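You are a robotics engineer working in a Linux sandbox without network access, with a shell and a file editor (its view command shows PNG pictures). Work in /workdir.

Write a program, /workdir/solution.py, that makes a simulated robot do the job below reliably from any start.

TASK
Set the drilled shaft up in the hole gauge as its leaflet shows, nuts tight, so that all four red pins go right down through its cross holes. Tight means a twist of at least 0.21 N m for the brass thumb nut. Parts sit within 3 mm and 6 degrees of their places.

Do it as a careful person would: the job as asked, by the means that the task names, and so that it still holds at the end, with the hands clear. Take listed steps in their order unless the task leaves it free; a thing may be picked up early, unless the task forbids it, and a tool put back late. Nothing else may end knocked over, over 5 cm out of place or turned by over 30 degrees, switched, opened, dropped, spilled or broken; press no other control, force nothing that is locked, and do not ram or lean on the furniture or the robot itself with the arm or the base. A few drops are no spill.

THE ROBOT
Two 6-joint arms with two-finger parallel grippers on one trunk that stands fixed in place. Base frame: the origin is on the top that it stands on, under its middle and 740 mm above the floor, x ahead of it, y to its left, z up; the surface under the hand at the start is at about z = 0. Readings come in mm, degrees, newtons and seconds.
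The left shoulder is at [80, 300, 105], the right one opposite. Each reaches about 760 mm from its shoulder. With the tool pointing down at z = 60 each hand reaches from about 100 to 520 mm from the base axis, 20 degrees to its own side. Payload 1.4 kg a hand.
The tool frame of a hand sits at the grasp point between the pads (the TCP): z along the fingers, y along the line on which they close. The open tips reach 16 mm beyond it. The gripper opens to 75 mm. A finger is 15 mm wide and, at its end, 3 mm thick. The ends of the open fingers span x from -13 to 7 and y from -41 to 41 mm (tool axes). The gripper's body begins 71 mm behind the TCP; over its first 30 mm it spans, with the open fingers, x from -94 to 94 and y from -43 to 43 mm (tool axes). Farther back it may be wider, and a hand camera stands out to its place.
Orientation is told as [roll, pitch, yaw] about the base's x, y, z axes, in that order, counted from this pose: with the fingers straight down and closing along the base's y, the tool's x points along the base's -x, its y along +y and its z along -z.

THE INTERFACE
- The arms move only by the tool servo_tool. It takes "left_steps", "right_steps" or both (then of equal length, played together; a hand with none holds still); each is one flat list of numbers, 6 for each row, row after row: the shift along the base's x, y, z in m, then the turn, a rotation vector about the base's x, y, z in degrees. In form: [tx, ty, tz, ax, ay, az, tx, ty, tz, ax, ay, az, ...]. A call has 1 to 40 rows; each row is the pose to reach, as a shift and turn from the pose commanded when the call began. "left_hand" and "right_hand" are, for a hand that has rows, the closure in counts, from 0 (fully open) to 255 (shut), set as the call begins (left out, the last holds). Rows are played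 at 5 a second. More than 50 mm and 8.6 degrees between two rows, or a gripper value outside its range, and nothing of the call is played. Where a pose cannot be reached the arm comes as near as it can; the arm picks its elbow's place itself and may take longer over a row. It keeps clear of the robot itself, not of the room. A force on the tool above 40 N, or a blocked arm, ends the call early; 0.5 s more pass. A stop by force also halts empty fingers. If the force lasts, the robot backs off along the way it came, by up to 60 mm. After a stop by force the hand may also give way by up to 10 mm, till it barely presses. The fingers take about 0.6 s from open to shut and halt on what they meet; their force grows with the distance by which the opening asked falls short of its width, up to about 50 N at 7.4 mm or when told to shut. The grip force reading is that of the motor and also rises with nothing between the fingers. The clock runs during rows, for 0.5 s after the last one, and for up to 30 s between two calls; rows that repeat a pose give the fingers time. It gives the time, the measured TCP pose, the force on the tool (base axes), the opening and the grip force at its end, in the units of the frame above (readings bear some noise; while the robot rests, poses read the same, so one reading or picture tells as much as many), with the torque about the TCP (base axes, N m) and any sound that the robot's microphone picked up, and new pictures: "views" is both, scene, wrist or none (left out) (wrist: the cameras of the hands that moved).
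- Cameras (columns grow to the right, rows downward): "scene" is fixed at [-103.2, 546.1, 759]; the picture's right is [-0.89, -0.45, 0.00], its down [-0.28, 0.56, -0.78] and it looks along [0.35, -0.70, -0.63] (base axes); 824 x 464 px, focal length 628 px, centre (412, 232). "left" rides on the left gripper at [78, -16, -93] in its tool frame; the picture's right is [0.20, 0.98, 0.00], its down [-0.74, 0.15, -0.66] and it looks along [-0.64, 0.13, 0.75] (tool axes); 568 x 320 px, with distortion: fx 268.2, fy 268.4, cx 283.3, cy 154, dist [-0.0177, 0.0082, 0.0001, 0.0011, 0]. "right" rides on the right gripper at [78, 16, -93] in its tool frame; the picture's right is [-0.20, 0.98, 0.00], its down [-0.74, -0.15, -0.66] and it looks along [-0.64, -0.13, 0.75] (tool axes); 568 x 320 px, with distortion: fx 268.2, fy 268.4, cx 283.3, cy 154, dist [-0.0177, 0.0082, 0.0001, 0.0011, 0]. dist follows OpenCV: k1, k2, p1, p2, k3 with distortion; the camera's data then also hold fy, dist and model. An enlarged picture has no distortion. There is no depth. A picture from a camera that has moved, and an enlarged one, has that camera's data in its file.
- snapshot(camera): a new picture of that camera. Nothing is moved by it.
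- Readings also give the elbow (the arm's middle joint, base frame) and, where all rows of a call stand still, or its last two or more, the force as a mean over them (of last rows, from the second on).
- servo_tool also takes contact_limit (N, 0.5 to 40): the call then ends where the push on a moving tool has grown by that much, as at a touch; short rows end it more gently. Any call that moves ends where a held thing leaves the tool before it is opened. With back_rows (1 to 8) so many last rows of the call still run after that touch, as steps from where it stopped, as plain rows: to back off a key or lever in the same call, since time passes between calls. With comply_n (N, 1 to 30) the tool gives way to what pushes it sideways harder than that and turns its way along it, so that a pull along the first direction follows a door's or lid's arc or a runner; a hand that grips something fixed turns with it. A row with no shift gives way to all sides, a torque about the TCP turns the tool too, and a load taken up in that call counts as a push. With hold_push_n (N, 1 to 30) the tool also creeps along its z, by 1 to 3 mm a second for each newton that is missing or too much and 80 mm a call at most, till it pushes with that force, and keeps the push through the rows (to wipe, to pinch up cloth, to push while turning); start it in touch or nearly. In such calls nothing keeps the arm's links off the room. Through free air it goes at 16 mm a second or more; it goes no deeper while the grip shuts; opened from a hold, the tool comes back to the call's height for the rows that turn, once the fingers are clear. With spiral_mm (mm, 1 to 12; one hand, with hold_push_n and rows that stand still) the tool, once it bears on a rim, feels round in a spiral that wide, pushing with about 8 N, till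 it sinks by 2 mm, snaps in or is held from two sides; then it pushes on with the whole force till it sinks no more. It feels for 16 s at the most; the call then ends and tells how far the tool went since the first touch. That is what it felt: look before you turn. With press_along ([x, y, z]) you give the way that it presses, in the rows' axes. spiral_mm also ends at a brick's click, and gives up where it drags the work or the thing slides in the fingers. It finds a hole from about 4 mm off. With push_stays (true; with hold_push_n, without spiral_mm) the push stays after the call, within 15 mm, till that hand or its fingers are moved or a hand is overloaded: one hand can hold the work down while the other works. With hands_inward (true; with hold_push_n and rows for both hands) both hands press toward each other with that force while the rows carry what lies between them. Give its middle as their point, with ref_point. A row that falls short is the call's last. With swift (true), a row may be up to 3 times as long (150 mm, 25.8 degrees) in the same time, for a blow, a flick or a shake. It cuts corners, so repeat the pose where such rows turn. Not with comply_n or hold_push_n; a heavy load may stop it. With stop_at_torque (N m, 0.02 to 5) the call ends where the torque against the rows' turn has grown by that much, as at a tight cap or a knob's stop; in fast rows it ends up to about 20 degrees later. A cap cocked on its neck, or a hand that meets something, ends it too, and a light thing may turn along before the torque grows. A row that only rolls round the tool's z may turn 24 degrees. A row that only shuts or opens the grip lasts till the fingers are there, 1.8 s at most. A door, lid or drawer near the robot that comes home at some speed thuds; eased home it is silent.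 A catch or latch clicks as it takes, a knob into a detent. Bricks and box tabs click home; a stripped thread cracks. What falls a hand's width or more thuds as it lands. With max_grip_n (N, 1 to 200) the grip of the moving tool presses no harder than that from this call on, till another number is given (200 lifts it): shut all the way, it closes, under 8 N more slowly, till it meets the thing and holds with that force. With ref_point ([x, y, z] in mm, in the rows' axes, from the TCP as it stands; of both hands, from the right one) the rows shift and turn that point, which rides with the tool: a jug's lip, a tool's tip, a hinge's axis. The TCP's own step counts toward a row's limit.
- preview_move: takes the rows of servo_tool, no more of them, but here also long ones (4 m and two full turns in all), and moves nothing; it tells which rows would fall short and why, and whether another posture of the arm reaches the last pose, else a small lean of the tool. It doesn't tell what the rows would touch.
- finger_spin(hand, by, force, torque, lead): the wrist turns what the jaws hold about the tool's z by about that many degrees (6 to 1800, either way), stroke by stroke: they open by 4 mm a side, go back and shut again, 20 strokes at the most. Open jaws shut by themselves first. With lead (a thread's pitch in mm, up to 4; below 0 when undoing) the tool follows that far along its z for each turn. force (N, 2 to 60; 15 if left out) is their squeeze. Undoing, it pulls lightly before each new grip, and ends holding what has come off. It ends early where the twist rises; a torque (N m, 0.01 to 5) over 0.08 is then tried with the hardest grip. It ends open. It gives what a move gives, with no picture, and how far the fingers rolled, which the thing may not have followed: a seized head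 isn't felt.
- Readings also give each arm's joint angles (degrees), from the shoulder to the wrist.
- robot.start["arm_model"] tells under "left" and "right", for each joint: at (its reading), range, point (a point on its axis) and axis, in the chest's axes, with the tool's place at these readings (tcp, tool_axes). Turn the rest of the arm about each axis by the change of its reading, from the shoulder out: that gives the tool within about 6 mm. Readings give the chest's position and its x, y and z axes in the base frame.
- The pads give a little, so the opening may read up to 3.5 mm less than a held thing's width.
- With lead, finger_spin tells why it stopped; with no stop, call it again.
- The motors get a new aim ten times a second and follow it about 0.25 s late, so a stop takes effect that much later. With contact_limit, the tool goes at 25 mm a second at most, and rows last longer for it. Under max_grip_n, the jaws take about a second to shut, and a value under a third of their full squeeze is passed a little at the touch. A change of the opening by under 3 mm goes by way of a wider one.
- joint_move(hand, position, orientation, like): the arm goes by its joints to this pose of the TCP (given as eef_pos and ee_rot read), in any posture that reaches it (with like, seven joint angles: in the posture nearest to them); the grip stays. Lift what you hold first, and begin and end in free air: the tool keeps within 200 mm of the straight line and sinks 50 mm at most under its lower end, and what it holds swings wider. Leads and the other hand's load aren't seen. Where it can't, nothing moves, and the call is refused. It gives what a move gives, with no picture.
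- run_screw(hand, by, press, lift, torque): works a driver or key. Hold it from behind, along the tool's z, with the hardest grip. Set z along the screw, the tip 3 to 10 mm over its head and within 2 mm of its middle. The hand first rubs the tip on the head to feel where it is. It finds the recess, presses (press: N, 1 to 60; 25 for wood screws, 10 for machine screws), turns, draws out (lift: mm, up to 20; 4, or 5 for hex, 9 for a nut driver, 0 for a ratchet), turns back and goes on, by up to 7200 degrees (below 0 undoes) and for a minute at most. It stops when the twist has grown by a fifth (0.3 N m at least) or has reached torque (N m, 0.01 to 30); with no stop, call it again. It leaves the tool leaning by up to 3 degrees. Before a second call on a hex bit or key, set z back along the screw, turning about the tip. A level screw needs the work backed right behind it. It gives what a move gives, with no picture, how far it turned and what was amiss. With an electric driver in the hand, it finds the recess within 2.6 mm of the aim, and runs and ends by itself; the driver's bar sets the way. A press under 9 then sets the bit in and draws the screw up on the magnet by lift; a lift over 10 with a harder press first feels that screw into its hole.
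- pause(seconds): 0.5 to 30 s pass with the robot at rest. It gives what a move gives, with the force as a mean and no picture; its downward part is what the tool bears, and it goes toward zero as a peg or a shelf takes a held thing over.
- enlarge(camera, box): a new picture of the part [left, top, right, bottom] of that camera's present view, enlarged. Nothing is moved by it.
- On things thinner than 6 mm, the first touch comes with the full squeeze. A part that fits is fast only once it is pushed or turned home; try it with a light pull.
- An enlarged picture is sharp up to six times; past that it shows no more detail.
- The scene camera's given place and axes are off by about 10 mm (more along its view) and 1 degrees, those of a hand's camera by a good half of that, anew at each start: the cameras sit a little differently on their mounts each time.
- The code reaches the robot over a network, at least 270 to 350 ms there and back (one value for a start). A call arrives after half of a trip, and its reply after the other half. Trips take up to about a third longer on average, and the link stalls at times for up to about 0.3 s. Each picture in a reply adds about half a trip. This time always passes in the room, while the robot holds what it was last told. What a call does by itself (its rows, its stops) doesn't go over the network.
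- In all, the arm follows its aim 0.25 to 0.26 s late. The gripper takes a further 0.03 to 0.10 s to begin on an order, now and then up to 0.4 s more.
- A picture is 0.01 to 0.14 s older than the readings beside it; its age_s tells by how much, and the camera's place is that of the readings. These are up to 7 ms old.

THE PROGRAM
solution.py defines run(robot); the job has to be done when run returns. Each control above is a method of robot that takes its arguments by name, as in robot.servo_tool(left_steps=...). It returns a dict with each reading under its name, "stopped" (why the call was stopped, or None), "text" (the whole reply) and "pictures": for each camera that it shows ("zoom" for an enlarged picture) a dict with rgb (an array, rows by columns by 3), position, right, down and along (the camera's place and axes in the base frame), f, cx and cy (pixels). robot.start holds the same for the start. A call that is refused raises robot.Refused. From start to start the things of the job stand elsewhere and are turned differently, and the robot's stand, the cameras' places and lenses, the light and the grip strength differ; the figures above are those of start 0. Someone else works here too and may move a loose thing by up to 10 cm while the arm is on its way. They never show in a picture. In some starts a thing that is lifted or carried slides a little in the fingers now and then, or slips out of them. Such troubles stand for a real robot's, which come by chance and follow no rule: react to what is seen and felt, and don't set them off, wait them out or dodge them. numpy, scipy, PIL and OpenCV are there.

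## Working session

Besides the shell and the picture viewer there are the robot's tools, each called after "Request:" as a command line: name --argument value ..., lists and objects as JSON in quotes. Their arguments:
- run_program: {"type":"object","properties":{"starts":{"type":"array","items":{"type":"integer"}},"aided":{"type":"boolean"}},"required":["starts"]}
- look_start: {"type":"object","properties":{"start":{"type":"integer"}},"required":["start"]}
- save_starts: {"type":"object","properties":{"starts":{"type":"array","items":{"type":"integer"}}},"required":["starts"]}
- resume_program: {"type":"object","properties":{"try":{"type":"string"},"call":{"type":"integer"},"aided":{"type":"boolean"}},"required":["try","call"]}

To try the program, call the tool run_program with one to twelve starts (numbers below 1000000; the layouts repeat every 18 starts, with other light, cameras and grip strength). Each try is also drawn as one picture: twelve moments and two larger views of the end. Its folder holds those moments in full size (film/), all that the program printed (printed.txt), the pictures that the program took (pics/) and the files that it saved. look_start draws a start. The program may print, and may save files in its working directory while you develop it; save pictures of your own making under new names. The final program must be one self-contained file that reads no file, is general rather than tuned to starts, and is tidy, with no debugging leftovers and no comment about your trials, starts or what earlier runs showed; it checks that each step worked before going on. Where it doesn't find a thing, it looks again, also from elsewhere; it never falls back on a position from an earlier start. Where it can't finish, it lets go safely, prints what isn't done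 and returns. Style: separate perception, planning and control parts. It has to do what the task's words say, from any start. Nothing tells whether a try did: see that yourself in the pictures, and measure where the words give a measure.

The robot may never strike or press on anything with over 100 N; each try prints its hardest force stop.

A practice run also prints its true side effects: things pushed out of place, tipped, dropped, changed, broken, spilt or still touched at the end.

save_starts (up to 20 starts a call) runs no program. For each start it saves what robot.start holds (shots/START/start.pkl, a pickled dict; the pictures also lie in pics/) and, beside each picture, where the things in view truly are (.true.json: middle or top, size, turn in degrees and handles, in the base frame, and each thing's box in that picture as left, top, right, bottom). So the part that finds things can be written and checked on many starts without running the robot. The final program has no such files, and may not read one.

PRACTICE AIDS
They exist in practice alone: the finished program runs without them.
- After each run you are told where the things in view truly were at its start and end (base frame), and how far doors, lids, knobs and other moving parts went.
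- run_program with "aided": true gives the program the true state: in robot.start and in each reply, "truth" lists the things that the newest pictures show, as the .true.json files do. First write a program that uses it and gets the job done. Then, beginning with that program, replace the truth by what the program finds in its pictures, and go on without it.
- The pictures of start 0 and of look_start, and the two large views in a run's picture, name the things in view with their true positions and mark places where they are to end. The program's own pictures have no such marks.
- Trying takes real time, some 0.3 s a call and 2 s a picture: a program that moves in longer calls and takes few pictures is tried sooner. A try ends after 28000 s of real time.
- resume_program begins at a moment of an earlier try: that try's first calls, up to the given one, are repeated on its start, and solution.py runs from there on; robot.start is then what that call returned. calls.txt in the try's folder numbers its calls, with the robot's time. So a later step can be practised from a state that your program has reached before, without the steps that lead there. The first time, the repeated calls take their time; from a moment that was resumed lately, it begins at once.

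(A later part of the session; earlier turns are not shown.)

```bash
cd /workdir/dev/src; cat 55_plan.py 60_control.py
```

```text
# ======================================================================================
# Planning: which hand takes which part by which grip
# ======================================================================================

STAND_OFF = 45.0        # the hand comes and goes along its fingers from this far
HOVER = 5.0             # gap under a part while it is lined up with its seat
RELAY_COST = 45.0
NUT_OPENING = 48.0

# A way to hold a part at one place: its awkwardness, the part's pose and how wide the fingers may open.
Hold = namedtuple("Hold", "cost pose opening")
# One carry of a thing; seat is None where it is only set down to be gripped anew.
Move = namedtuple("Move", "cost side thing grip take put seat")


def rate_hold(model, kind, place, grip, obstacles, rise):
    """The Hold of a part at a place, from which it can go straight up by rise; None if there is none."""
    tool = place @ grip.tool
    if tool[2, 2] > -0.3 or abs(tool[2, 1]) > 0.72:
        return None
    postures = [model.joints(frame, MARGIN) for frame in (tool, shifted(tool, rise * Z))]
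    if any(joints is None for joints in postures):
        return None
    way = [postures[0]] + [leaning(model, tool @ pose(-back * Z)) for back in (12, 26, STAND_OFF)]
    if any(joints is None for joints in way):
        return None
    strain = (0.25 * angle_between(tool[:3, 2], -Z) + 30 * abs(tool[2, 1]) + 0.1 * abs(postures[0][5])
              + 0.15 * abs(postures[0][4] - 90) + max(0, 15 - min(map(joint_margin, postures))))
    holds, floor = [], min(0, carry(place, kind.shape.corners)[:, 2].min())
    for gap in (10, 6, 3.5):
        hand = hand_spheres(grip.width + 2 * gap)
        room = min(obstacles.clearance(model.spheres(joints, hand), -12) for joints in way)
        if room > 1 and model.spheres(way[0], hand)[:, 2].min() > floor - 1:
            holds.append(Hold(strain + 1.5 * (10 - gap) + 3 * max(0, 8 - room), place, grip.width + 2 * gap))
        if room > 8:
            break
    return min(holds, key=lambda hold: hold.cost, default=None)


def holds_at(models, kind, places, obstacles, rise, keys=None):
    """The best Hold at any of some places, for each (side, grip) that has one."""
    best = {}
    for side, grip in itertools.product(models, kind.grips) if keys is None else keys:
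        holds = [rate_hold(models[side], kind, place @ twin, grip, obstacles, rise) for place in places for twin in kind.twins]
        if any(holds):
            best[side, grip] = min(filter(None, holds), key=lambda hold: hold.cost)
    return best


def seat_holds(models, bench, seat):
    """The Holds in which a part can be brought into a seat; a pin may be let go of a little short."""
    obstacles = obstacles_of(bench, occupant(bench, seat))
    keys, holds = list(itertools.product(models, seat.kind.grips)), {}
    for short in (0, 4, 8) if seat.kind is PIN else (0,):
        found = holds_at(models, seat.kind, [shifted(bench.frame @ seat.pose, short * Z)], obstacles,
                         seat.entry + HOVER - short, keys)
        holds.update({key: hold._replace(cost=hold.cost + 3 * short) for key, hold in found.items()})
        keys = [key for key in keys if key not in holds]
    return holds


def occupant(bench, seat):
    """The loose part that stands in or on a seat without being home; or None."""
    return next((thing for thing in bench.spares(seat.kind)
                 if misfit(seat, inverse(bench.frame) @ thing.pose)[0] < 8), None)


def lift_height(bench, thing):
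    """How far a thing must go straight up to be free of what it stands in."""
    for seat in SEATS:
        if occupant(bench, seat) is thing:
            return max(seat.entry + HOVER - misfit(seat, inverse(bench.frame) @ thing.pose)[1], 6)
    return 36 if thing.kind is PIN and thing.pose[2, 2] > 0.9 else 12


def best_move(thing, takes, puts, seat):
    moves = [Move(takes[side, grip].cost + put.cost + grip.cost, side, thing, grip, takes[side, grip], put, seat)
             for (side, grip), put in puts.items() if (side, grip) in takes]
    return min(moves, key=lambda move: move.cost, default=None)


def free_spots(bench, thing, feet):
    """Points of the table with room for a thing, well within reach of some arms' feet; the best first."""
    obstacles = obstacles_of(bench, thing)
    points = level_grid(*bench.area, 25, 5).reshape(-1, 3)
    radius = min(thing.kind.size, 40)
    costs = np.array([max(abs(norm((point - foot)[:2]) - 280) for foot in feet) + 0.1 * norm(point - thing.middle)
                      - 4 * obstacles.clearance(np.r_[point, radius + 15][None], -99) for point in points])
    spots = []
    for point in points[np.argsort(costs)]:
        if all(norm(point - spot) > 60 for spot in spots) and obstacles.clearance(np.r_[point, radius][None], -99) > 8:
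            spots.append(point * (1, 1, 0))
    return spots


def table_poses(kind, spot):
    """The ways in which a part can be left on the table at a spot."""
    if kind is VEE:
        return [pose(spot) @ place for lie in kind.lies[:3] for place in lie.poses]
    if kind is PIN:
        return [pose(spot) @ place for place in kind.lies[1].poses]
    if kind is NUT:
        return [pose(spot)]
    return [pose(spot + (5 * Z if kind is SHAFT else 0), rot_z(yaw)) for yaw in range(0, 180, 30)]


def has_room(obstacles, kind, place):
    return obstacles.clearance(np.c_[carry(place, kind.spheres[:, :3]), kind.spheres[:, 3]], -99) > 8


def plan_relay(models, bench, thing, takes, puts):
    """The first of two moves that bring a thing to its seat by way of the table, with the cost of both."""
    obstacles, relays = obstacles_of(bench, thing), []
    sides = {min(holds, key=lambda key: holds[key].cost)[0] for holds in (takes, puts)}
    for tried, spot in enumerate(free_spots(bench, thing, [models[side].foot for side in sides])[:10]):
        if relays and tried >= 3:
            break
        for place in table_poses(thing.kind, spot):
            if not has_room(obstacles, thing.kind, place):
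                continue
            first = best_move(thing, takes, holds_at(models, thing.kind, [place], obstacles, 12, takes), None)
            second = first and best_move(thing, holds_at(models, thing.kind, [place], obstacles, 12, puts), puts, None)
            if second:
                relays.append(first._replace(cost=first.cost + second.cost + RELAY_COST))
    return min(relays, key=lambda move: move.cost, default=None)


def plan_move(models, bench, seats):
    """The best next move toward filling one of some like seats, the hardest part first; or None."""
    blocked = [seat for seat in seats if occupant(bench, seat)][:1]
    things = [occupant(bench, blocked[0])] if blocked else bench.spares(seats[0].kind)
    puts = [(seat, seat_holds(models, bench, seat)) for seat in blocked or seats]
    any_put = {key: hold for _, holds in puts for key, hold in holds.items()}
    moves = []
    for thing in things:
        takes = holds_at(models, thing.kind, [thing.pose], obstacles_of(bench, thing), lift_height(bench, thing))
        options = list(filter(None, (best_move(thing, takes, holds, seat) for seat, holds in puts)))
        if takes and any_put and not any(move.cost < 130 for move in options):
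            options += filter(None, [plan_relay(models, bench, thing, takes, any_put)])
        if options:
            moves.append(min(options, key=lambda move: move.cost))
    return max(moves, key=lambda move: move.cost, default=None)


def plan_put_aside(model, bench, grip, rotation):
    """A Hold that leaves the held thing on the table, upright as at a rotation; or None."""
    kind, obstacles = bench.held.kind, obstacles_of(bench)
    tips = carry(grip.tool, hand_spheres(grip.width)[:, :3])
    lowest = (np.vstack([kind.shape.corners, tips]) @ rotation[2]).min()
    for spot in free_spots(bench, bench.held, [model.foot]):
        places = [pose(spot - lowest * Z, rot_z(yaw) @ rotation) for yaw in range(0, 360, 30)]
        holds = [rate_hold(model, kind, place, grip, obstacles, 12) for place in places if has_room(obstacles, kind, place)]
        if any(holds):
            return min(filter(None, holds), key=lambda hold: hold.cost)
    return None


def nut_tool(frame, seat, yaw, height):
    """The tool's pose that grips a nut from above on its stud."""
    return frame @ seat.pose @ pose(height * Z, rot_z(yaw)) @ NUT.grips[0].tool


def plan_strokes(models, bench, seat):
    """The side whose hand can roll farthest about a stud, and the yaws at which a stroke begins and ends."""
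    obstacles, hand = obstacles_of(bench, occupant(bench, seat)), hand_spheres(NUT_OPENING)
    best = (None, 0, 0)
    for side, model in models.items():
        last = None
        for yaw in range(-360, 360, 5):
            postures = [model.joints(nut_tool(bench.frame, seat, yaw, height), MARGIN + 1) for height in (-2, 12)]
            if any(joints is None for joints in postures) or obstacles.clearance(model.spheres(postures[1], hand)) < 3:
                last = None
                continue
            last = yaw if last is None else last
            if yaw - last > best[1] - best[2]:
                best = (side, yaw, last)
    return best


# ======================================================================================
# Control: one arm
# ======================================================================================

# The angle by which friction lets each joint rest off its command; the signs keep the TCP quiet.
SLACK = np.array([0.35, 0.7, -0.8, 0.5, 0.55, 0.4])
GRIP_FORCE = 40


class Trouble(Exception):
    """A step did not go as planned."""


class Stopped(Trouble):
    """The robot ended a move early."""


class Arm:
    """Moves one arm by motor angles, and shakes its joints free of friction where it must be exact."""

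    def __init__(self, robot, side):
        self.robot, self.side, self.model = robot, side, ArmModel(side)
        self.cast = Picture(robot.start["pictures"][side]).colour_cast()
        self._take(robot.start)
        self.command = self.read
        self.load = None        # pose of the held thing in the tool's frame

    def _take(self, reply):
        self.reply = reply
        angles = Rotation.from_euler("xyz", reply[self.side + "_ee_rot"], degrees=True)
        self.read = pose(reply[self.side + "_eef_pos"], angles.as_matrix() @ DOWN)
        self.joints = np.array(reply[self.side + "_joint angles"], float)[[0, 1, 3, 4, 5, 6]]
        exact = solve_joints(self.side, self.read)
        if exact is not None and np.abs(exact - self.joints).max() < 0.3:
            self.joints = exact
        self.opening = reply[self.side + "_gripper_width"]

    @property
    def tool(self):
        return self.model.tool(self.joints)

    @property
    def aim(self):
        """The commanded motor angles."""
        joints = solve_joints(self.side, self.command)
        return self.joints if joints is None else joints

    def reach(self, tool):
        joints = leaning(self.model, tool)
        if joints is None:
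            raise Trouble("the %s arm cannot reach %s" % (self.side, tool[:3, 3].round()))
        return joints

    def play(self, postures, opening=None, look=False, **options):
        """Plays one row for each posture."""
        if opening is not None:
            options[self.side + "_hand"] = int(np.clip(round((75.2 - opening) / 0.2955), 0, 255))
        for first in range(0, len(postures), 40):
            tools = [tool_pose(self.side, joints) for joints in postures[first:first + 40]]
            rows = [np.r_[(tool[:3, 3] - self.command[:3, 3]) / 1000, turn_vector(tool[:3, :3] @ self.command[:3, :3].T)]
                    for tool in tools]
            if look and first + 40 >= len(postures):
                options["views"] = "wrist"
            try:
                self._take(self.robot.servo_tool(**{self.side + "_steps": np.ravel(rows).tolist()}, **options))
            except self.robot.Refused as refusal:
                raise Trouble("a move was refused: %s" % refusal) from refusal
            self.command = self.read if self.reply["stopped"] else tools[-1]
            trace('play', self, len(rows), options)  #DEV
            if self.reply["stopped"]:
                raise Stopped("the %s arm was %s" % (self.side, self.reply["stopped"]))

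    def timed(self, leg, pace):
        """Postures along a leg, at most pace mm apart, that begin and end gently."""
        dense = np.vstack([np.linspace(a, b, 4)[:-1] for a, b in zip(leg, leg[1:])] + [leg[-1]])
        tools = [tool_pose(self.side, joints) for joints in dense]
        moves = [as_move(inverse(a) @ b) for a, b in zip(tools, tools[1:])]
        effort = np.r_[0, np.cumsum([max(norm(m[:3]) / pace, norm(m[3:]) / 7.5) + 1e-6 for m in moves])]
        count = int(1.3 * effort[-1]) + 1
        shares = np.arange(1, count + 1) / count
        eased = effort[-1] * (shares - 0.3 * np.sin(2 * np.pi * shares) / (2 * np.pi))
        return list(np.column_stack([np.interp(eased, effort, column) for column in dense.T]))

    def follow(self, legs, pace=40, **options):
        legs = [[self.aim] + list(legs[0])] + list(legs[1:])
        postures = [joints for leg in legs for joints in self.timed(leg, pace)]
        self.play(postures + postures[-1:] * (2 if options.get("look") else 0), **options)

    def glide(self, tool, pace=2.0, strength=1.3, fade=4, **options):
        """Goes straight to a tool pose, pace mm a row, with a shaking that then fades."""
        start = self.model.tool(self.aim)
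        change = as_move(inverse(start) @ tool)
        count = 1 + int(max(norm(change[:3]) / pace, norm(change[3:]) / 2))
        postures = [self.reach(blend(start, tool, (i + 1) / count)) for i in range(count)]
        strengths = np.r_[[strength] * count, np.linspace(strength, 0.8, fade), 0]
        postures += postures[-1:] * (fade + 1)
        signs = (-1) ** np.arange(len(postures))[::-1]
        self.play(list(postures + np.outer(signs * strengths, SLACK)), **options)

    def settle(self, tool, pace=4.0, **options):
        """Comes to rest exactly at a tool pose in free air, and takes what is left over into account."""
        self.glide(tool, pace, 2.2, 9, **options)
        self.command = blend(self.command, self.read, 0.7)

    def stir(self, tool, radius):
        """Goes round a tool pose in a level spiral, out and in again, with shaking."""
        shares = np.linspace(0, 1, 24)
        postures = [self.reach(shifted(tool, rot_z(900 * share) @ X * radius * np.sin(np.pi * share))) for share in shares]
        self.play(list(postures + np.outer(1.3 * (-1) ** np.arange(len(shares)), SLACK)))

    def back_off(self, **options):
        self.glide(self.model.tool(self.aim) @ pose(-STAND_OFF * Z), 6, 1.0, 1, **options)

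    def rise(self, height, **options):
        self.glide(shifted(self.model.tool(self.aim), height * Z), 4, **options)

    def grip(self, opening):
        self.play([self.aim] * 3, opening=opening, max_grip_n=GRIP_FORCE)

    def view(self):
        """What the hand's camera shows now."""
        def enlarge(box):
            return Picture(self.robot.enlarge(camera=self.side, box=box)["pictures"]["zoom"], self.cast)

        pictures = self.reply.get("pictures") or {}
        if self.side not in pictures:
            pictures = self.robot.snapshot(camera=self.side)["pictures"]
        return View(Picture(pictures[self.side], self.cast), self.model, self.joints, self.opening, enlarge)
```

```bash
cd /workdir/dev/src; cat 70_job.py
```

```text
# ======================================================================================
# Control: the job
# ======================================================================================

NUT_TORQUE = 0.55       # N m, as read with the joints' friction in it
THREAD_PITCH = 1.25
ON_STUD = 10.5          # a nut lower than this above its seat has slipped over the stud's end
HOME = (1.6, 2.2)       # how far beside and above its seat a part may seem and count as seated


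class Job:
    """Finds the gauge and its parts, and fills the seats step by step."""

    def __init__(self, robot):
        self.arms = {side: Arm(robot, side) for side in SIDE}
        self.models = {}        # of the arms that have been calibrated
        self.active = None      # the arm that is not parked
        self.move = None        # the carry that was begun last
        self.bench = None

    # ---- Getting about

    def obstacles(self):
        if self.bench is None:
            return Obstacles(ROBOT_BOXES + [UNKNOWN_LAYER])
        return obstacles_of(self.bench, None, [UNKNOWN_LAYER] * self.bench.incomplete)

    def travel(self, arm, joints, **options):
        """Takes an arm to a posture over all that is known, with the other arm out of the way."""
        if self.active not in (None, arm):
            self.park()
        self.active = arm
        carried = hand_spheres(round(max(arm.opening, options.get("opening", 0))))
        if arm.load is not None:
            spheres = self.bench.held.kind.spheres
            carried = np.vstack([carried, np.c_[carry(arm.load, spheres[:, :3]), spheres[:, 3]]])
        legs = route(arm.model, arm.aim, joints, self.obstacles(), carried)
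        if legs is None:
            raise Trouble("the %s arm finds no free way" % arm.side)
        arm.follow(legs, 40 if arm.load is None else 25, **options)

    def park(self):
        if self.active:
            self.travel(self.active, PARK)
            self.active = None

    def nearest_arm(self, point):
        return min((self.arms[side] for side in self.models),
                   key=lambda arm: norm(point - arm.model.foot) - 80 * (arm is self.active))

    def look_at(self, arm, target, distance, shunned=()):
        """A view of a point and its line of sight; None for both if the arm has no way to see it."""
        joints, sight = best_viewpoint(arm.model, target, distance, self.obstacles(), arm.aim, shunned)
        if joints is None:
            return None, None
        self.travel(arm, joints, opening=OPEN, look=True)
        return arm.view(), sight

    # ---- Getting to know the arms and the bench

    def prepare(self):
        for arm in self.arms.values():
            arm.follow([straight(arm.model, arm.tool, shifted(arm.tool, (-25, 0, 90)))])
            self.travel(arm, PARK, look=True)
            arm.cast = arm.cast * arm.view().pictures[0].colour_cast()
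            self.active = None
        self.locate_gauge(self.arms["right"])
        for side in ("right", "left"):
            if side == "right" or norm(self.bench.frame[:3, 3] - self.arms[side].model.foot) < 520:
                self.calibrate(self.arms[side])

    def locate_gauge(self, arm):
        for x, y in [(x, y) for x in (260, 330, 200) for y in (-150, -350, 30, -500)]:
            view, _ = self.look_at(arm, np.array([x, y, 0.0]), 300)
            fit = view and find_base(view, ((100, -650), (430, 250)))
            if fit:
                yaw = heading(fit.pose[:3, 0]) % 180 - 180
                self.bench = Bench(pose((*fit.pose[:2, 3], 0), rot_z(yaw)))
                return
        raise Trouble("the gauge's base was not found")

    def calibrate(self, arm):
        """Fits an arm's model to views of the base from unlike postures; the first arm also fixes the base."""
        model, frame, views = arm.model, self.bench.frame, []

        def refit():
            fits = [(view, sight_base(view, frame)) for view in views]
            sightings = [(view.joints, inverse(view.camera) @ fit.pose) for view, fit in fits if fit]
            return len(sightings), model.calibrate(frame, sightings, not self.models) if sightings else (frame, np.inf)

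        for count in (4, 7, 8, 9):
            for joints in varied_viewpoints(model, frame[:3, 3] + 15 * Z, self.obstacles(), arm.aim, count):
                self.travel(arm, joints, opening=OPEN, look=True)
                views.append(arm.view())
            model.find_mount(mean_picture([view.pictures[0] for view in views]))
            seen, (frame, error) = refit()
            trace('calibrated', model, frame, seen, error)  #DEV
            if seen >= 8 and error < 1.2:
                break
        if seen < 5 or error > 2:
            raise Trouble("the %s arm's pictures of the base do not agree" % arm.side)
        if not self.models:
            self.bench = Bench(frame)
        self.models[arm.side] = model

    def search(self, kind):
        """Looks about for what is missing, and longer if no part of the kind now needed is known."""
        bench = self.bench
        while bench.incomplete and len(bench.looks) < (22 if bench.spares(kind) else 45):
            if len(bench.looks) == 14:
                bench.upset.update(LOOSE_KINDS)
            target = next_look(bench, (self.active or self.arms["right"]).model.foot)
            shunned = [sight for point, sight in bench.looks if sight is not None and norm(point - target) < 70]
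            view, sight = self.look_at(self.nearest_arm(target), target, 200 if shunned else 260, shunned)
            bench.looks.append((target, sight))
            if view:
                bench.review(view)
            trace('search', self.active.side, target, view, bench)  #DEV

    # ---- Picking up and putting down

    def pick(self, move):
        """Takes hold of a thing and lifts it free; gives False if it is no longer where it was seen."""
        arm, thing, grip, bench = self.arms[move.side], move.thing, move.grip, self.bench
        thing.pose, thing.distance = move.take.pose, np.inf
        self.travel(arm, arm.reach(thing.pose @ grip.tool @ pose(-STAND_OFF * Z)), opening=move.take.opening, look=True)
        view = arm.view()
        view.zoom(thing.corners, 10)
        if not bench.confirm(view, thing):
            bench.lose(thing, thing.middle)
            return False
        if norm(thing.pose[:3, 3] - move.take.pose[:3, 3]) > 9:
            return False
        arm.settle(thing.pose @ grip.tool @ pose(-24 * Z), 6)
        for _ in range(3):
            arm.glide(thing.pose @ grip.tool, 3, 1.6, 6, look=True)
            view = arm.view()
            view.zoom(thing.corners, 5)
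            covariance = level_spread(thing.pose, 1.5, 1, 1, 2)
            fit = bench.measure(view, thing, thing.pose, covariance, (3, 1.5, 0.8, 0.5), scatter(thing.pose, covariance, 8))
            trace('at grip', thing.kind, view, fit, (inverse(arm.tool) @ fit.pose @ grip.tool)[:3, 3], thing.pose)  #DEV
            if fit.score > 0.5:
                thing.pose = fit.pose
            miss = (inverse(arm.tool) @ thing.pose @ grip.tool)[:3, 3]
            if np.all(np.abs(miss) < (2, 2, 2.2)):
                break
        arm.grip(0)
        trace('gripped', arm.opening, grip.width)  #DEV
        if not -4 < arm.opening - grip.width < 2:
            raise Trouble("the fingers did not close on the %s" % thing.kind.name)
        height = lift_height(bench, thing) + 8
        bench.loose.remove(thing)
        bench.held, arm.load, self.move = thing, pose(miss * (1, 0, 1)) @ inverse(grip.tool), move
        arm.rise(height, look=True)
        self.sight_load(arm, arm.view())
        return True

    def sight_load(self, arm, view):
        load = self.bench.sight_load(view, arm.tool, arm.load)
        if load is None:
            raise Trouble("the %s is not seen in the hand" % self.bench.held.kind.name)
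        arm.load, self.bench.held.pose = load, arm.tool @ load

    def let_go(self, arm, opening):
        """Opens the fingers without strain on what they hold, and draws the hand back."""
        arm.glide(arm.tool, 2, 1.2, 5)
        thing = Thing(self.bench.held.kind, arm.tool @ arm.load)
        self.bench.loose.append(thing)
        self.bench.held = arm.load = None
        arm.grip(opening)
        arm.back_off(look=True)
        return thing

    def set_down(self, arm, hold):
        self.travel(arm, arm.reach(shifted(hold.pose, 18 * Z) @ inverse(arm.load)), look=True)
        view = arm.view()
        load = self.bench.sight_load(view, arm.tool, arm.load)
        arm.load = arm.load if load is None else load
        tool = hold.pose @ inverse(arm.load)
        arm.settle(shifted(tool, 8 * Z))
        arm.glide(shifted(tool, -3 * Z), 1.5)
        thing = self.let_go(arm, hold.opening)
        thing.level -= thing.corners[:, 2].min()
        if not self.bench.confirm(arm.view(), thing):
            self.bench.lose(thing, thing.middle, True)

    # ---- Fitting parts into the gauge

    def sight_gauge(self, view, frame):
        frame = self.bench.sight_gauge(view, frame)
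        if frame is None:
            raise Trouble("the gauge is not seen clearly")
        return frame

    def insert(self, arm, seat, hold):
        """Lines the held part up over its seat and lowers it, by what the pictures show of both."""
        frame = self.bench.frame
        goal = inverse(frame) @ hold.pose
        short = goal[2, 3] - seat.pose[2, 3]
        floor = ON_STUD - 2 if seat.kind is NUT else short

        def tool_at(height):
            return frame @ shifted(goal, (height - short) * Z) @ inverse(arm.load)

        def sight():
            nonlocal frame
            view = arm.view()
            self.sight_load(arm, view)
            frame = self.sight_gauge(view, frame)
            trace('sight', seat, carry(inverse(frame) @ self.bench.held.pose, seat.feelers) - carry(goal, seat.feelers) + short * Z, inverse(frame) @ arm.model.tool(arm.aim) @ arm.load, arm)  #DEV
            return misfit(seat, inverse(frame) @ self.bench.held.pose)

        def line_up():
            for attempt in range(6):
                arm.settle(tool_at(seat.entry + HOVER), look=True)
                aside, height = sight()
                if aside < 0.7 + 0.15 * attempt:
                    return height
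            raise Trouble("the %s cannot be lined up" % seat.name)

        def lower(height):
            stalls = 0
            while stalls < 3:
                if stalls:
                    arm.stir(tool_at(max(height - 4, floor - 4)), 1.5 * stalls)
                aimed, before = max(height - 10, floor - 3 - stalls), height
                arm.glide(tool_at(aimed), 1.5, look=True)
                height = sight()[1]
                if height < floor + 1.5 and aimed < floor - 1:
                    break
                stalls += height > before - 2
            return height < floor + 2

        self.travel(arm, arm.reach(tool_at(seat.entry + HOVER + 8)), look=True)
        sight()
        for _ in range(2):
            if lower(line_up()):
                return self.let_go(arm, hold.opening)
            arm.glide(tool_at(seat.entry + HOVER + 4), 3, look=True)
            sight()
        raise Trouble("the %s does not go into its seat" % seat.name)

    def inspect(self, seat, thing=None, view=None):
        """Finds out what stands in a seat, where a thing was left, and notes it; gives whether anything does."""
        bench, shunned = self.bench, []
        target = carry(bench.frame @ seat.pose, seat.kind.middle)
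        bench.loose = [other for other in bench.loose if other is not thing]
        bench.mark(seat, False)
        for _ in range(3):
            if view is None:
                view, sight = self.look_at(self.nearest_arm(target), target, 190, shunned)
                shunned += [sight] if view else []
            frame = view and bench.sight_gauge(view, bench.frame)
            place = None if frame is None else bench.sight_seat(view, frame, seat)
            if place is not None:
                if seat.kind is not NUT and np.all(np.less(misfit(seat, place), HOME)):
                    bench.mark(seat, True)
                else:
                    bench.loose.append(Thing(seat.kind, bench.frame @ place))
                return True
            view = None
        return False

    def tighten(self, seat, nut):
        """Turns a nut that sits on its stud down, stroke by stroke, until it bears the wanted twist."""
        bench, frame = self.bench, self.bench.frame
        side, first, last = plan_strokes(self.models, bench, seat)
        trace('strokes', side, first, last)  #DEV
        if first - last < 40:
            raise Trouble("no hand can turn the %s" % seat.name)
        arm, heights = self.arms[side], []

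        def sight():
            nonlocal frame
            view = arm.view()
            frame = self.sight_gauge(view, frame)
            place = bench.sight_seat(view, frame, seat)
            if place is None:
                raise Trouble("the %s is not seen on its stud" % seat.name)
            nut.pose = bench.frame @ place
            return misfit(seat, place)[1]

        self.travel(arm, arm.reach(nut_tool(frame, seat, first, 40)), opening=NUT_OPENING, look=True)
        height = sight()
        arm.settle(nut_tool(frame, seat, first, height + 18))
        window = 1 + 900 // (first - last)
        while len(heights) <= window or heights[-1] < heights[-1 - window] - 1:
            for _ in range(3):
                arm.glide(nut_tool(frame, seat, first, height), 3, 1.8, 5, look=True)
                height = sight()
                miss = (inverse(arm.tool) @ nut_tool(frame, seat, first, height))[:3, 3]
                trace('miss', miss)  #DEV
                if np.all(np.abs(miss) < (2, 2, 1.5)):
                    break
            heights.append(height)
            arm.grip(0)
            if abs(arm.opening - NUT.grips[0].width) > 4:
                raise Trouble("the fingers did not close on the %s" % seat.name)
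            yaw, tight = self.stroke(arm, lambda yaw: nut_tool(frame, seat, yaw, height - 1 + THREAD_PITCH * (yaw - first) / 360),
                                     first, last)
            arm.glide(arm.tool, 2, 0.0, 0)
            arm.grip(NUT_OPENING)
            if tight and height < 3:
                arm.back_off(look=True)
                if sight() < HOME[1]:
                    bench.loose.remove(nut)
                    return bench.mark(seat, True)
            yaws = np.linspace(yaw, first, 2 + int((first - yaw) / 16))[1:]
            arm.play([arm.reach(nut_tool(frame, seat, angle, height + 1.5)) for angle in yaws], swift=True)
        arm.back_off()
        raise Trouble("the %s does not go down its stud" % seat.name)

    def stroke(self, arm, tool_at, first, last):
        """Turns a gripped nut from one yaw toward another; gives the yaw reached and whether it is tight."""
        def present_yaw():
            return first - (heading(tool_at(first)[:3, 0]) - heading(arm.tool[:3, 0]) + 60) % 360 + 60

        def log(tag):  #DEV
            trace(tag, round(present_yaw(), 1), (inverse(tool_at(present_yaw())) @ arm.tool)[:3, 3], arm.aim - arm.joints, arm.reply[arm.side + '_moment'], arm.reply[arm.side + '_ft_force'], arm.opening)  #DEV
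        try:
            arm.play([arm.reach(tool_at(yaw)) for yaw in np.arange(first, last, -6)[1:]], stop_at_torque=0.2)
            log('turned')  #DEV
            return present_yaw(), False
        except Stopped:
            log('resisted')  #DEV
        for yaw in np.arange(present_yaw(), last, -2)[1:25]:
            arm.play([arm.reach(tool_at(yaw))] * 2)
            log('twist')  #DEV
            if arm.reply[arm.side + "_moment"][2] > NUT_TORQUE:
                return present_yaw(), True
        return present_yaw(), False

    # ---- The steps, and what is done when one goes wrong

    def advance(self, seats):
        """Does the next thing toward filling one of some like seats."""
        bench, kind = self.bench, seats[0].kind
        for seat in seats if kind is NUT else ():
            nut = occupant(bench, seat)
            if nut and misfit(seat, inverse(bench.frame) @ nut.pose)[1] < ON_STUD:
                return self.tighten(seat, nut)
        self.search(kind)
        trace('plan', self)  #DEV
        move = plan_move(self.models, bench, seats)
        trace('move', seats[0], move)  #DEV
        if move is None:
            raise Trouble("no %s was found that a hand can bring in" % kind.name)
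        if not self.pick(move):
            return
        arm = self.arms[move.side]
        if move.seat is None:
            return self.set_down(arm, move.put)
        thing = self.insert(arm, move.seat, move.put)
        if not self.inspect(move.seat, thing, arm.view()):
            bench.lose(thing, thing.middle, True)

    def recover(self):
        """Frees the hand after a step has gone wrong, and notes what has become of its load."""
        arm, bench, thing = self.active, self.bench, self.bench.held
        if arm is None:
            return
        if thing and arm.opening > self.move.grip.width - 5:
            arm.rise(max(0, BAR_LEVEL + 35 - carry(arm.tool @ arm.load, thing.kind.shape.corners)[:, 2].min()))
            hold = plan_put_aside(arm.model, bench, Grip(inverse(arm.load), self.move.grip.width, 0), self.move.take.pose[:3, :3])
            if hold:
                return self.set_down(arm, hold)
        if thing:
            thing.pose = arm.tool @ arm.load
            bench.held = arm.load = None
        arm.grip(min(arm.opening + 16, OPEN))
        arm.back_off()
        if thing:
            seat = self.move.seat
            if not (seat and misfit(seat, inverse(bench.frame) @ thing.pose)[0] < 15 and self.inspect(seat)):
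                bench.lose(thing, thing.middle, True)

    def fill(self, step):
        troubled = False
        for _ in range(6 + 4 * len(step)):
            seats = [seat for seat in step if seat.name not in self.bench.seated]
            if not seats:
                return
            try:
                self.recover() if troubled else self.advance(seats)
                troubled = False
            except Trouble as trouble:
                print("Trying again:", trouble)
                trace('TROUBLE', str(trouble))  #DEV
                troubled = True
        raise Trouble("too many tries")

    def assemble(self):
        for step in STEPS:
            self.fill(step)
        self.park()


def run(robot):
    job = Job(robot)
    trace('job', job)  #DEV
    job.prepare()
    job.assemble()
```

```bash
cd /workdir/dev/src; cat 40_bench.py; cat ../harness.py
```

```text
# ======================================================================================
# Perception: finding things and keeping track of them
# ======================================================================================

CELL = 2.5          # of the maps on which footprints are sought
ROUND = 30          # footprints shorter than this are taken as discs
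FOUND = 0.72        # least share of a shape's edges that a picture must bear out


class View:
    """What a hand's camera shows from one posture: its whole picture and enlarged parts."""

    def __init__(self, picture, model, joints, opening, enlarge):
        self.pictures, self.model, self.joints, self.enlarge = [picture], model, joints, enlarge
        self.fingers, self._free = finger_cover(opening), None

    @property
    def camera(self):
        return self.model.camera(self.joints)

    def zoom(self, points, border):
        """Adds an enlarged picture of points in the room, with a border around them, unless there is one."""
        whole, points = self.pictures[0], carry(inverse(self.camera), points)
        pixels, border = whole.project(points), border * whole.focal[0] / max(points[:, 2].mean(), 50)
        low, high = (np.clip(corner, 0, whole.size) for corner in (pixels.min(0) - border, pixels.max(0) + border))
        share = max(((high - low) / whole.size).max(), 0.17)
        if share < 0.75 and not any(p.focal[0] * share > 0.7 * whole.focal[0] and p.contains(p.project(points), 8).all()
                                    for p in self.pictures):
            size = (share * whole.size).astype(int)
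            corner = np.clip((low + high - size) / 2, 1, whole.size - size - 1).astype(int)
            self.pictures.append(self.enlarge(np.r_[corner, corner + size].tolist()))

    def shows(self, points):
        """The pixels of points in the room, and whether the hand leaves them in sight."""
        whole = self.pictures[0]
        if self._free is None:
            columns, rows = np.meshgrid(*(np.arange(2, size, 4) for size in whole.size))
            ends = carry(self.model.mount, 300 * whole.rays(np.c_[columns.ravel(), rows.ravel()]))
            self._free = ~self.fingers.hides(self.model.mount[:3, 3], ends, 1.5).reshape(rows.shape)
        points = carry(inverse(self.camera), points)
        pixels = whole.project(points)
        cells = np.clip(pixels / 4, 0, np.array(self._free.shape[::-1]) - 1).astype(int)
        return pixels, whole.contains(pixels, 2) & (points[..., 2] > 30) & self._free[cells[..., 1], cells[..., 0]]

    def fit(self, shape, guess, covariance, covers=(), reaches=(4, 2, 1, 0.5), begins=()):
        """As fit_shape, with all poses in the room, from the best of some begins; covers lists (shape, pose)."""
        camera = self.camera
        back = inverse(camera)
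        covers = [(self.fingers, inverse(self.model.mount), 1.0)] + [(c, back @ place, -0.4) for c, place in covers]
        guess, prior = back @ guess, np.linalg.inv(covariance)

        def merit(fit):
            move = as_move(inverse(guess) @ fit.pose)
            return fit.support * (1 - 0.004 * move @ prior @ move)

        rough = [fit_shape(shape, guess, covariance, self.pictures, covers, reaches[:2], back @ begin) for begin in begins]
        begin = max(rough, key=merit).pose if rough else None
        fit = fit_shape(shape, guess, covariance, self.pictures, covers, reaches[bool(rough):], begin)
        fit.pose = camera @ fit.pose
        return fit


def scatter(place, covariance, count):
    """A pose, and others spread around it as its covariance suggests."""
    moves = np.random.default_rng(0).normal(0, 1.2, (count // 2, 6)) @ np.linalg.cholesky(covariance).T
    return [place] + [place @ small_move(sign * move) for move in moves for sign in (1, -1)]


def level_spread(place, shift, height, tilt, yaw):
    """Covariance of a thing's pose from its deviations along and about the room's axes."""
    return spread((shift, shift, height), (tilt, tilt, yaw), pose(rotation=place[:3, :3].T))


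def level_grid(low, high, step, level):
    x, y = np.mgrid[low[0]:high[0]:step, low[1]:high[1]:step]
    return np.dstack([x, y, np.full(x.shape, float(level))])


def footprint_masks(footprint, yaw):
    """The inside of a footprint, and a band around it."""
    length, width = footprint
    reach = int((np.hypot(length, width) + 18) / CELL)
    x, y = np.tensordot(rot_z(-yaw)[:2, :2], CELL * np.mgrid[-reach:reach + 1, -reach:reach + 1], 1)
    gap = np.hypot(x, y) - length if length < ROUND else np.maximum(np.abs(x) - length, np.abs(y) - width)
    masks = ramp(-gap, 0, width / 2), (gap > 2) & (gap < 9 + min(width, 20) / 3)
    return [(mask / mask.sum()).astype(np.float32) for mask in masks]


def footprints(view, lie, area, most):
    """Where in an area (low and high corner) a lie's tint fills its footprint: (merit, frame), best first."""
    (length, width), (low, high) = lie.footprint, np.asarray(area, float)
    grid = level_grid(low - length, high + length, CELL, lie.level)
    pixels, shown = view.shows(grid)
    grid = grid[..., :2]
    if not shown.any():
        return []
    tint = lie.tint(cv2.blur(view.pictures[0].rgb, (3, 3))).astype(np.float32)
    tint = cv2.remap(tint, pixels.astype(np.float32), None, cv2.INTER_LINEAR)
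    maps = np.dstack([tint * shown, shown]).astype(np.float32)
    yaws = [0] if length < ROUND else np.arange(0, 90 if length == width else 180, np.clip(40 * width / length, 3, 10))
    merits = []
    for yaw in yaws:
        inside, around = (cv2.filter2D(maps, -1, mask, borderType=cv2.BORDER_CONSTANT)
                          for mask in footprint_masks(lie.footprint, yaw))
        merits.append((inside[..., 0] / (inside[..., 1] + 0.05) - around[..., 0] / (around[..., 1] + 0.05))
                      * ramp(inside[..., 1], 0.15, 0.7))
    merit = np.max(merits, axis=0) * np.all((grid >= low) & (grid <= high), axis=2)
    found = []
    while len(found) < most and merit.max() > 0.25:
        cell = np.unravel_index(merit.argmax(), merit.shape)
        frame = pose((*grid[cell], 0), rot_z(yaws[int(np.argmax([m[cell] for m in merits]))]))
        found.append((float(merit[cell]), frame))
        x, y = np.moveaxis((grid - grid[cell]) @ frame[:2, :2], -1, 0)
        merit[(np.abs(x) < length + 5) & (np.abs(y) < width + 5)] = 0
    return found


class Thing:
    """A thing with its pose, the height at which its middle rests and the distance it was measured from."""

    def __init__(self, kind, place):
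        self.kind, self.pose, self.distance = kind, place, np.inf
        self.level = self.middle[2]

    @property
    def middle(self):
        return carry(self.pose, self.kind.middle)

    @property
    def corners(self):
        return carry(self.pose, self.kind.shape.corners)

    @property
    def boxes(self):
        return [upright_box(*box, self.pose) for box in self.kind.boxes]


def find_base(view, area):
    """The best fit of the gauge's base in a view, or None."""
    fits = [view.fit(BASE.shape, frame, level_spread(frame, 15, 15, 5, 5), (), (20, 10, 5, 2.5, 1.5))
            for _, frame in footprints(view, BASE.lies[0], area, 2)]
    return max((fit for fit in fits if fit.score > 0.6 and fit.seen > 0.5), key=lambda fit: fit.support, default=None)


def sight_base(view, frame):
    """The fit of the base in a view, where it is known to be about at frame; or None."""
    fit = view.fit(BASE.shape, frame, spread(8, 3), (), (12, 6, 3, 1.5, 1))
    if fit.score < 0.75:
        fit = find_base(view, (frame[:2, 3] - 70, frame[:2, 3] + 70))
        if fit and fit.pose[:3, 0] @ frame[:3, 0] < 0:
            fit.pose = fit.pose @ pose(rotation=rot_z(180))
    return fit if fit and fit.score > 0.68 and fit.seen > 0.4 else None


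class Bench:
    """What is known of the gauge, of the parts that sit in it and of those that lie around."""

    def __init__(self, frame):
        self.frame = frame
        self.gauge, self.loose, self.seated, self.held = BASE.shape, [], {}, None
        self.rest, self.hints, self.looks = [], [], []
        self.strayed, self.upset = set(), set()     # kinds that have been lost, and that may have toppled
        x, y = frame[:2, 3]
        self.area = np.array([(50, y - 430), (x + 180, y + 290)])
        self.cells = level_grid(*self.area, 20, 10)
        self.unseen = np.ones(self.cells.shape[:2])

    @property
    def things(self):
        return [Thing(BASE, self.frame)] + self.loose + list(self.seated.values())

    def missing(self, kind):
        return kind.count - sum(thing.kind is kind for thing in self.things + [self.held] if thing)

    @property
    def incomplete(self):
        return any(self.missing(kind) for kind in LOOSE_KINDS)

    def spares(self, kind):
        return [thing for thing in self.loose if thing.kind is kind]

    def mark(self, seat, filled):
        """Notes whether a seat is filled; what sits in it helps to fix the gauge in pictures."""
        self.seated.pop(seat.name, None)
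        if filled:
            self.seated[seat.name] = Thing(seat.kind, self.frame @ seat.pose)
        self.gauge = Shape()
        self.gauge.join(BASE.shape, pose())
        for other in SEATS:
            if other.name in self.seated:
                self.gauge.join(other.kind.shape, other.pose)

    def covers(self, view, target, size, without=None):
        """The known things that may stand between the camera and a ball around a point."""
        eye = view.camera[:3, 3]

        def near(thing):
            share = np.clip((thing.middle - eye) @ (target - eye) / norm(target - eye) ** 2, 0, 1)
            return norm(eye + share * (target - eye) - thing.middle) < thing.kind.size + size

        return [(thing.kind.shape, thing.pose) for thing in self.things if thing is not without and near(thing)]

    def measure(self, view, thing, guess, covariance, reaches, begins=()):
        covers = self.covers(view, thing.middle, thing.kind.size, thing)
        return view.fit(thing.kind.shape, guess, covariance, covers, reaches, begins)

    def confirm(self, view, thing):
        """Measures a loose thing anew; gives whether it is there, or None if the view cannot tell."""
        distance = norm(thing.middle - view.camera[:3, 3])
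        if distance > 400 or not view.shows(thing.middle)[1]:
            return None
        guess = shifted(thing.pose, (thing.level - thing.middle[2]) * Z)
        covariance = level_spread(guess, 4, 1.5, 2, 3 if thing.kind.size > 50 else 8)
        if thing.kind is SHAFT:
            covariance[3, 3] = 12 ** 2
        begins = scatter(guess, covariance, 0 if distance > 250 else 40 if thing.kind is SHAFT else 10)
        fit = self.measure(view, thing, guess, covariance, (4, 2, 1.2, 0.7), begins)
        trace('confirm', thing.kind, view, fit, distance, guess)  #DEV
        if fit.seen > 0.3 and fit.score > FOUND - 0.1:
            if distance < thing.distance + 20:
                thing.pose, thing.distance = fit.pose, distance
            return True
        return False if fit.seen > 0.6 and fit.score < 0.4 else None

    def sight_gauge(self, view, frame):
        """The gauge's pose as an arm sees it from one posture, where it is about at frame; or None."""
        covers = [(thing.kind.shape, thing.pose) for thing in self.loose + [self.held]
                  if thing and norm(thing.middle - frame[:3, 3]) < 200]
        covariance = spread(2.5, 0.8)
        fit = view.fit(self.gauge, frame, covariance, covers, (4, 2, 1, 0.6))
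        if fit.score < 0.72:
            fit = view.fit(self.gauge, frame, covariance, covers, (4, 2, 1, 0.6), scatter(frame, 2 * covariance, 12))
        trace('gauge', self.gauge, view, fit, as_move(inverse(frame) @ fit.pose), frame)  #DEV
        return fit.pose if fit.score > 0.45 else None

    def sight_seat(self, view, frame, seat):
        """The pose, in the gauge's frame, of a part that stands in or on a seat; None if none is seen."""
        guess = frame @ seat.pose
        covariance = level_spread(guess, 1.0, seat.entry, 1.0 if seat.kind is BAR else 2.5, 2)
        if seat.kind is SHAFT:
            covariance = spread((1, 0.7, 2), (15, 1, 1))
        begins = [shifted(guess, height * Z) for height in np.arange(0, seat.entry + 2, 3)]
        begins += scatter(guess, covariance, 12 * (seat.kind is SHAFT))
        view.zoom(np.vstack([carry(begin, np.clip(seat.kind.shape.corners, -45, 45)) for begin in begins]), 6)
        fit = view.fit(seat.kind.shape, guess, covariance, [(self.gauge, frame)], (3, 1.5, 0.8, 0.5), begins)
        trace('check', seat.kind, view, fit, np.array(misfit(seat, inverse(frame) @ fit.pose)), guess)  #DEV
        return inverse(frame) @ fit.pose if fit.score > 0.62 and fit.seen > 0.25 else None

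    def sight_load(self, view, tool, load):
        """The pose in the hand of the held thing, which may have slid from where it was; or None."""
        kind, guess, pads = self.held.kind, tool @ load, inverse(load) @ pose(8 * Z)
        view.zoom(carry(guess, np.clip(kind.shape.corners, -45, 45)), 10)
        covariance = spread((1.5, 0.7, 1.5), (4 if kind is SHAFT else 1.5, 3, 1.5), pads)
        fit = view.fit(kind.shape, guess, covariance, (), (3, 1.5, 0.8, 0.5))
        if fit.score < 0.88:
            covariance = spread((5, 0.7, 5), (15 if kind is SHAFT else 1.5, 6 if kind.size > 50 else 15, 1.5), pads)
            slid = view.fit(kind.shape, guess, covariance, (), (3, 1.5, 0.8, 0.5), scatter(guess, covariance, 40))
            if slid.score > fit.score + 0.06 and slid.support > fit.support:
                fit = slid
        trace('load', kind, view, fit, as_move(inverse(tool) @ fit.pose @ inverse(load)), guess)  #DEV
        return inverse(tool) @ fit.pose if fit.score > 0.5 else None

    def taken(self, point, kind):
        """Whether a point lies in or close to a known thing, other than what a kind is kept in."""
        boxes = [box for thing in self.things if (thing.kind, kind) != (HOLDER, PIN) for box in thing.boxes]
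        return Obstacles(boxes + self.rest * (kind is not SHAFT)).clearance(np.r_[point, 0][None], -99) < 5

    def identify(self, view, kind, lie, frame):
        """The best fit among the poses that share a footprint, and the thing in that pose."""
        things = [Thing(kind, frame @ place) for place in lie.poses]
        view.zoom(np.vstack([thing.corners for thing in things]), 5)
        spreads = [level_spread(thing.pose, 5, 1.5, 2, 3 if kind.size > 50 else 10) for thing in things]
        rough = [self.measure(view, thing, thing.pose, covariance, (6, 3, 1.5)) for thing, covariance in zip(things, spreads)]
        best = int(np.argmax([fit.support for fit in rough]))
        thing, begins = things[best], scatter(rough[best].pose, spreads[best] / 3, 16 * (kind is SHAFT))
        fit = self.measure(view, thing, thing.pose, spreads[best], (2, 1.5, 1, 0.6), begins)
        thing.pose, thing.distance = fit.pose, norm(thing.middle - view.camera[:3, 3])
        return fit, thing

    def discover(self, view, kind, area):
        """Adds the things of a kind that a view shows well, and notes where it hints at others."""
        eye, found, sights = view.camera[:3, 3], [], []
        for lie in kind.lies:
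            if lie.fallen and kind not in self.upset:
                continue
            for merit, frame in footprints(view, lie, area, kind.count + 1):
                heart = frame[:3, 3] + lie.level * Z
                if self.taken(heart, kind):
                    continue
                outline = heart + 0.8 * np.array([(1, 0), (-1, 0), (0, 1), (0, -1)]) * lie.footprint @ frame[:3, :2].T
                if norm(heart - eye) < 400 and merit > 0.35 and view.shows(outline)[1].all():
                    found.append(self.identify(view, kind, lie, frame))
                    trace('cand', kind, view, found[-1][0], merit, frame)  #DEV
                    merit *= found[-1][0].score
                self.hints.append((merit, kind, heart))
        for fit, thing in sorted(found, key=lambda pair: -pair[0].score):
            sight = unit(carry(fit.pose, kind.heart) - eye)
            if (fit.score > FOUND and fit.seen > (0.45 if kind is PIN else 0.7) and self.missing(kind)
                    and all(norm(sight - other) * thing.distance > 9 for other in sights)):
                sights.append(sight)
                self.loose.append(thing)
                if kind is SHAFT and thing.level > 20:
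                    level = pose((*thing.middle[:2], 21), rot_z(heading(fit.pose[:3, 0])))
                    self.rest = [upright_box(*box, level) for box in SHAFT_REST]

    def review(self, view):
        """Checks the loose things in a view and looks in it for those that are missing."""
        for thing in list(self.loose):
            if self.confirm(view, thing) is False:
                self.lose(thing, thing.middle)
        for kind in LOOSE_KINDS:
            if self.missing(kind):
                self.discover(view, kind, self.area + [(-30, -100), (0, 100)] if kind in self.strayed else self.area)
        shown = view.shows(self.cells)[1]
        self.unseen *= np.where(shown, 0.1 + 0.9 * ramp(np.linalg.norm(self.cells - view.camera[:3, 3], axis=-1), 300, 480), 1)

    def lose(self, thing, point, fallen=False):
        """Gives up what is known of a thing, which is likely to be near a point."""
        if fallen:
            self.upset.add(thing.kind)
        self.loose = [other for other in self.loose if other is not thing]
        self.strayed.add(thing.kind)
        self.unseen = 0.2 * self.unseen + np.exp(-(np.linalg.norm(self.cells[..., :2] - point[:2], axis=-1) / 110) ** 2)
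        self.hints, self.looks = [], []
"""dev harness: runs lib with tracing into log.txt and overlay jpgs"""
from dbg import *
import sys,lib,os,time,traceback,copy
class Log:
    def __init__(s,robot): s.f=open('log.txt','a');s.n=0;s.plays=[];s.job=None;s.robot=robot;s.clock=0;s.t0=time.time();os.makedirs('ov',exist_ok=True)
    def w(s,*a): print('%4.0f'%s.clock,*a,file=s.f,flush=True)
    def pic(s,tag,view,items):
        s.n+=1;back=inverse(view.camera);it=[(sh,back@T) for sh,T in items];cv=[(view.fingers,inverse(view.model.mount),0)]
        ps=[view.pictures[0]]
        if len(view.pictures)>1 and items:
            c=carry(it[0][1],it[0][0].corners.mean(0));ps.append(min(view.pictures[:0:-1],key=lambda p:norm(p.project(c)-p.size/2)))
        ims=[draw(p,it,1,cv) for p in ps];h=max(i.shape[0] for i in ims)
        cv2.imwrite('ov/%03d.jpg'%s.n,np.hstack([np.pad(i,((0,h-i.shape[0]),(0,0),(0,0))) for i in ims])[...,::-1],[1,92]);return '#%d'%s.n
    def dump(s,tag,k,view,fit,guess):
        ps=[]
        for p in view.pictures[:1]+view.pictures[1:][-2:]:
            q=copy.copy(p);q.rgb=cv2.imencode('.jpg',p.rgb.astype(np.uint8),[1,97,cv2.IMWRITE_JPEG_SAMPLING_FACTOR,cv2.IMWRITE_JPEG_SAMPLING_FACTOR_444])[1];ps.append(q)
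        b=s.job.bench
        with open('views.pkl','ab') as f: pickle.dump(dict(n=s.n,tag=tag,kind=getattr(k,'name','gauge'),pics=ps,model=view.model,joints=view.joints,opening=s.job.arms[view.model.side].opening,pose=fit.pose,score=fit.score,guess=guess,frame=b.frame,seated=list(b.seated),loose=[(t.kind.name,t.pose) for t in b.loose]),f)
    def __call__(s,tag,*a):
        r1=lambda x:np.round(np.asarray(x,float),1).tolist()
        if tag=='job': s.job=a[0]
        elif tag=='play':
            arm=a[0];s.clock=arm.reply['clock'];s.plays.append((s.clock,arm.side,a[1],sys._getframe(3).f_code.co_name,sys._getframe(4).f_code.co_name,arm.aim,arm.joints,arm.load is not None))
            if arm.reply['stopped']: s.w('STOP',arm.side,arm.reply['stopped'],arm.opening,r1(arm.tool[:3,3]))
        elif tag=='spin':
            arm=a[0];s.clock=arm.reply['clock'];s.w('spin',a[1],'|',arm.reply['stopped'],'|',[l for l in arm.reply['text'].split('\n') if not l.startswith(('left_','right_','chest','clock'))],r1(arm.tool[:3,3]),arm.joints.round(),arm.opening)
        elif tag in('cand','confirm','at grip','load','check','gauge'):
            k,view,fit,x,guess=a;sh=k if tag=='gauge' else k.shape
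            p=s.pic(tag,view,[(sh,fit.pose)]) if tag!='confirm' or len(view.pictures)>1 or fit.score<.6 else ''
            if p and tag!='gauge' or fit.score<.75 and tag=='gauge': s.dump(tag,k,view,fit,guess)
            s.w('   ',tag,getattr(k,'name',''),'s%.2f v%.2f'%(fit.score,fit.seen),r1(fit.pose[:3,3]) if tag in('cand','confirm') else '',r1(x) if tag!='cand' else round(x,2),p)
        elif tag=='sight':
            seat,m,cmd,arm=a;s.w('  sight',seat.name,r1(m),'cmd',r1(cmd[:3,3]-seat.pose[:3,3]),'F',arm.reply[arm.side+'_ft_force'],'w',arm.opening)
        elif tag=='search':
            side,t,view,b=a;s.w('search',side,r1(t),{k.name:b.missing(k) for k in LOOSE_KINDS if b.missing(k)},s.pic(tag,view,[(t.kind.shape,t.pose) for t in b.loose]) if view else None)
        elif tag=='plan':
            try:
                j=copy.copy(s.job.__dict__);j['move']=None;j['arms']={h:{k:v for k,v in x.__dict__.items() if k not in('robot','reply')} for h,x in s.job.arms.items()};j['active']=s.job.active and s.job.active.side
                P=pickle.Pickler(open('state_%d.pkl'%s.calls,'wb'));K=(BASE,)+LOOSE_KINDS;P.persistent_id=lambda o:K.index(o) if isinstance(o,Kind) else None;P.dump(j)
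            except Exception as e: s.w('nopickle',e)
        elif tag=='move':
            seat,m=a;seat=m and m.seat or seat
            tl=lambda h:angle_between((h.pose@m.grip.tool)[:3,2],-Z)
            s.w('MOVE call',s.calls,'real %.0f'%(time.time()-s.t0),seat.name,m and '%s c%.0f from %s tilt %.0f>%.0f open %.0f>%.0f w%.0f %s'%(m.side,m.cost,m.thing.pose[:3,3].round(),tl(m.take),tl(m.put),m.take.opening,m.put.opening,m.grip.width,'short %.0f'%(m.put.pose[2,3]-seat.pose[2,3]) if m.seat else 'relay %s'%m.put.pose[:3,3].round()))
        elif tag=='calibrated': m,f,n,mis=a;s.w('calibrated',m.side,n,'%.2f'%mis,'frame',r1(f[:3,3]),'%.1f'%heading(f[:3,0]),'off',r1(m.offsets),'mount',r1(as_move(inverse(MOUNTS[m.side])@m.mount)))
        elif tag=='route':
            if a[0]<-6 or a[1]>1: s.w('   route',round(a[0]),a[1])
        else: s.w(tag,*[r1(x) if isinstance(x,np.ndarray) else x for x in a])
class Counter:
    def __init__(s,robot,log): s._r=robot;s._l=log;log.calls=0
    def __getattr__(s,k):
        v=getattr(s._r,k)
        if k in('start','Refused'): return v
        def f(**kw): s._l.calls+=1;return v(**kw)
        return f
def load_state(f):
    U=pickle.Unpickler(open(f,'rb'));U.persistent_load=lambda i:((BASE,)+LOOSE_KINDS)[i];return U.load()
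def run(robot,body=None):
    log=Log(robot);lib.TRACE.append(log)
    try: (body or lib.run)(Counter(robot,log))
    except Exception as e: log.w('EXC',traceback.format_exc()[-900:]);print('EXC',repr(e))
    pickle.dump(log.plays,open('plays.pkl','wb'))
    log.w('END real %.0f cpu %.0f'%(time.time()-log.t0,time.process_time()))
    if log.job and log.job.bench: print('seated',len(log.job.bench.seated),'clock',log.clock)
def restore(robot,f):
    class R:
        start=None
        def __getattr__(s,k): return getattr(robot,k)
    r=R();r.start=robot.pause(seconds=.5);st=load_state(f);job=Job.__new__(Job);arms={}
    for h,d in st['arms'].items():
        a=Arm.__new__(Arm);a.__dict__.update(d);a.robot=robot;a._take(r.start);arms[h]=a
    job.__dict__.update(st);job.arms=arms;job.active=arms.get(st['active']);trace('job',job);return job
def resume(f,then=None):
    def body(robot):
        job=restore(robot,f);robot._l.calls+=int(f.split('_')[-1][:-4])
        if then: return then(job)
        if hasattr(job,'assemble'): return job.assemble()
        for seat in SEATS:
            if seat.name not in job.bench.seated: job.fill(seat)
        job.park()
    return lambda robot: run(robot,body)
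```

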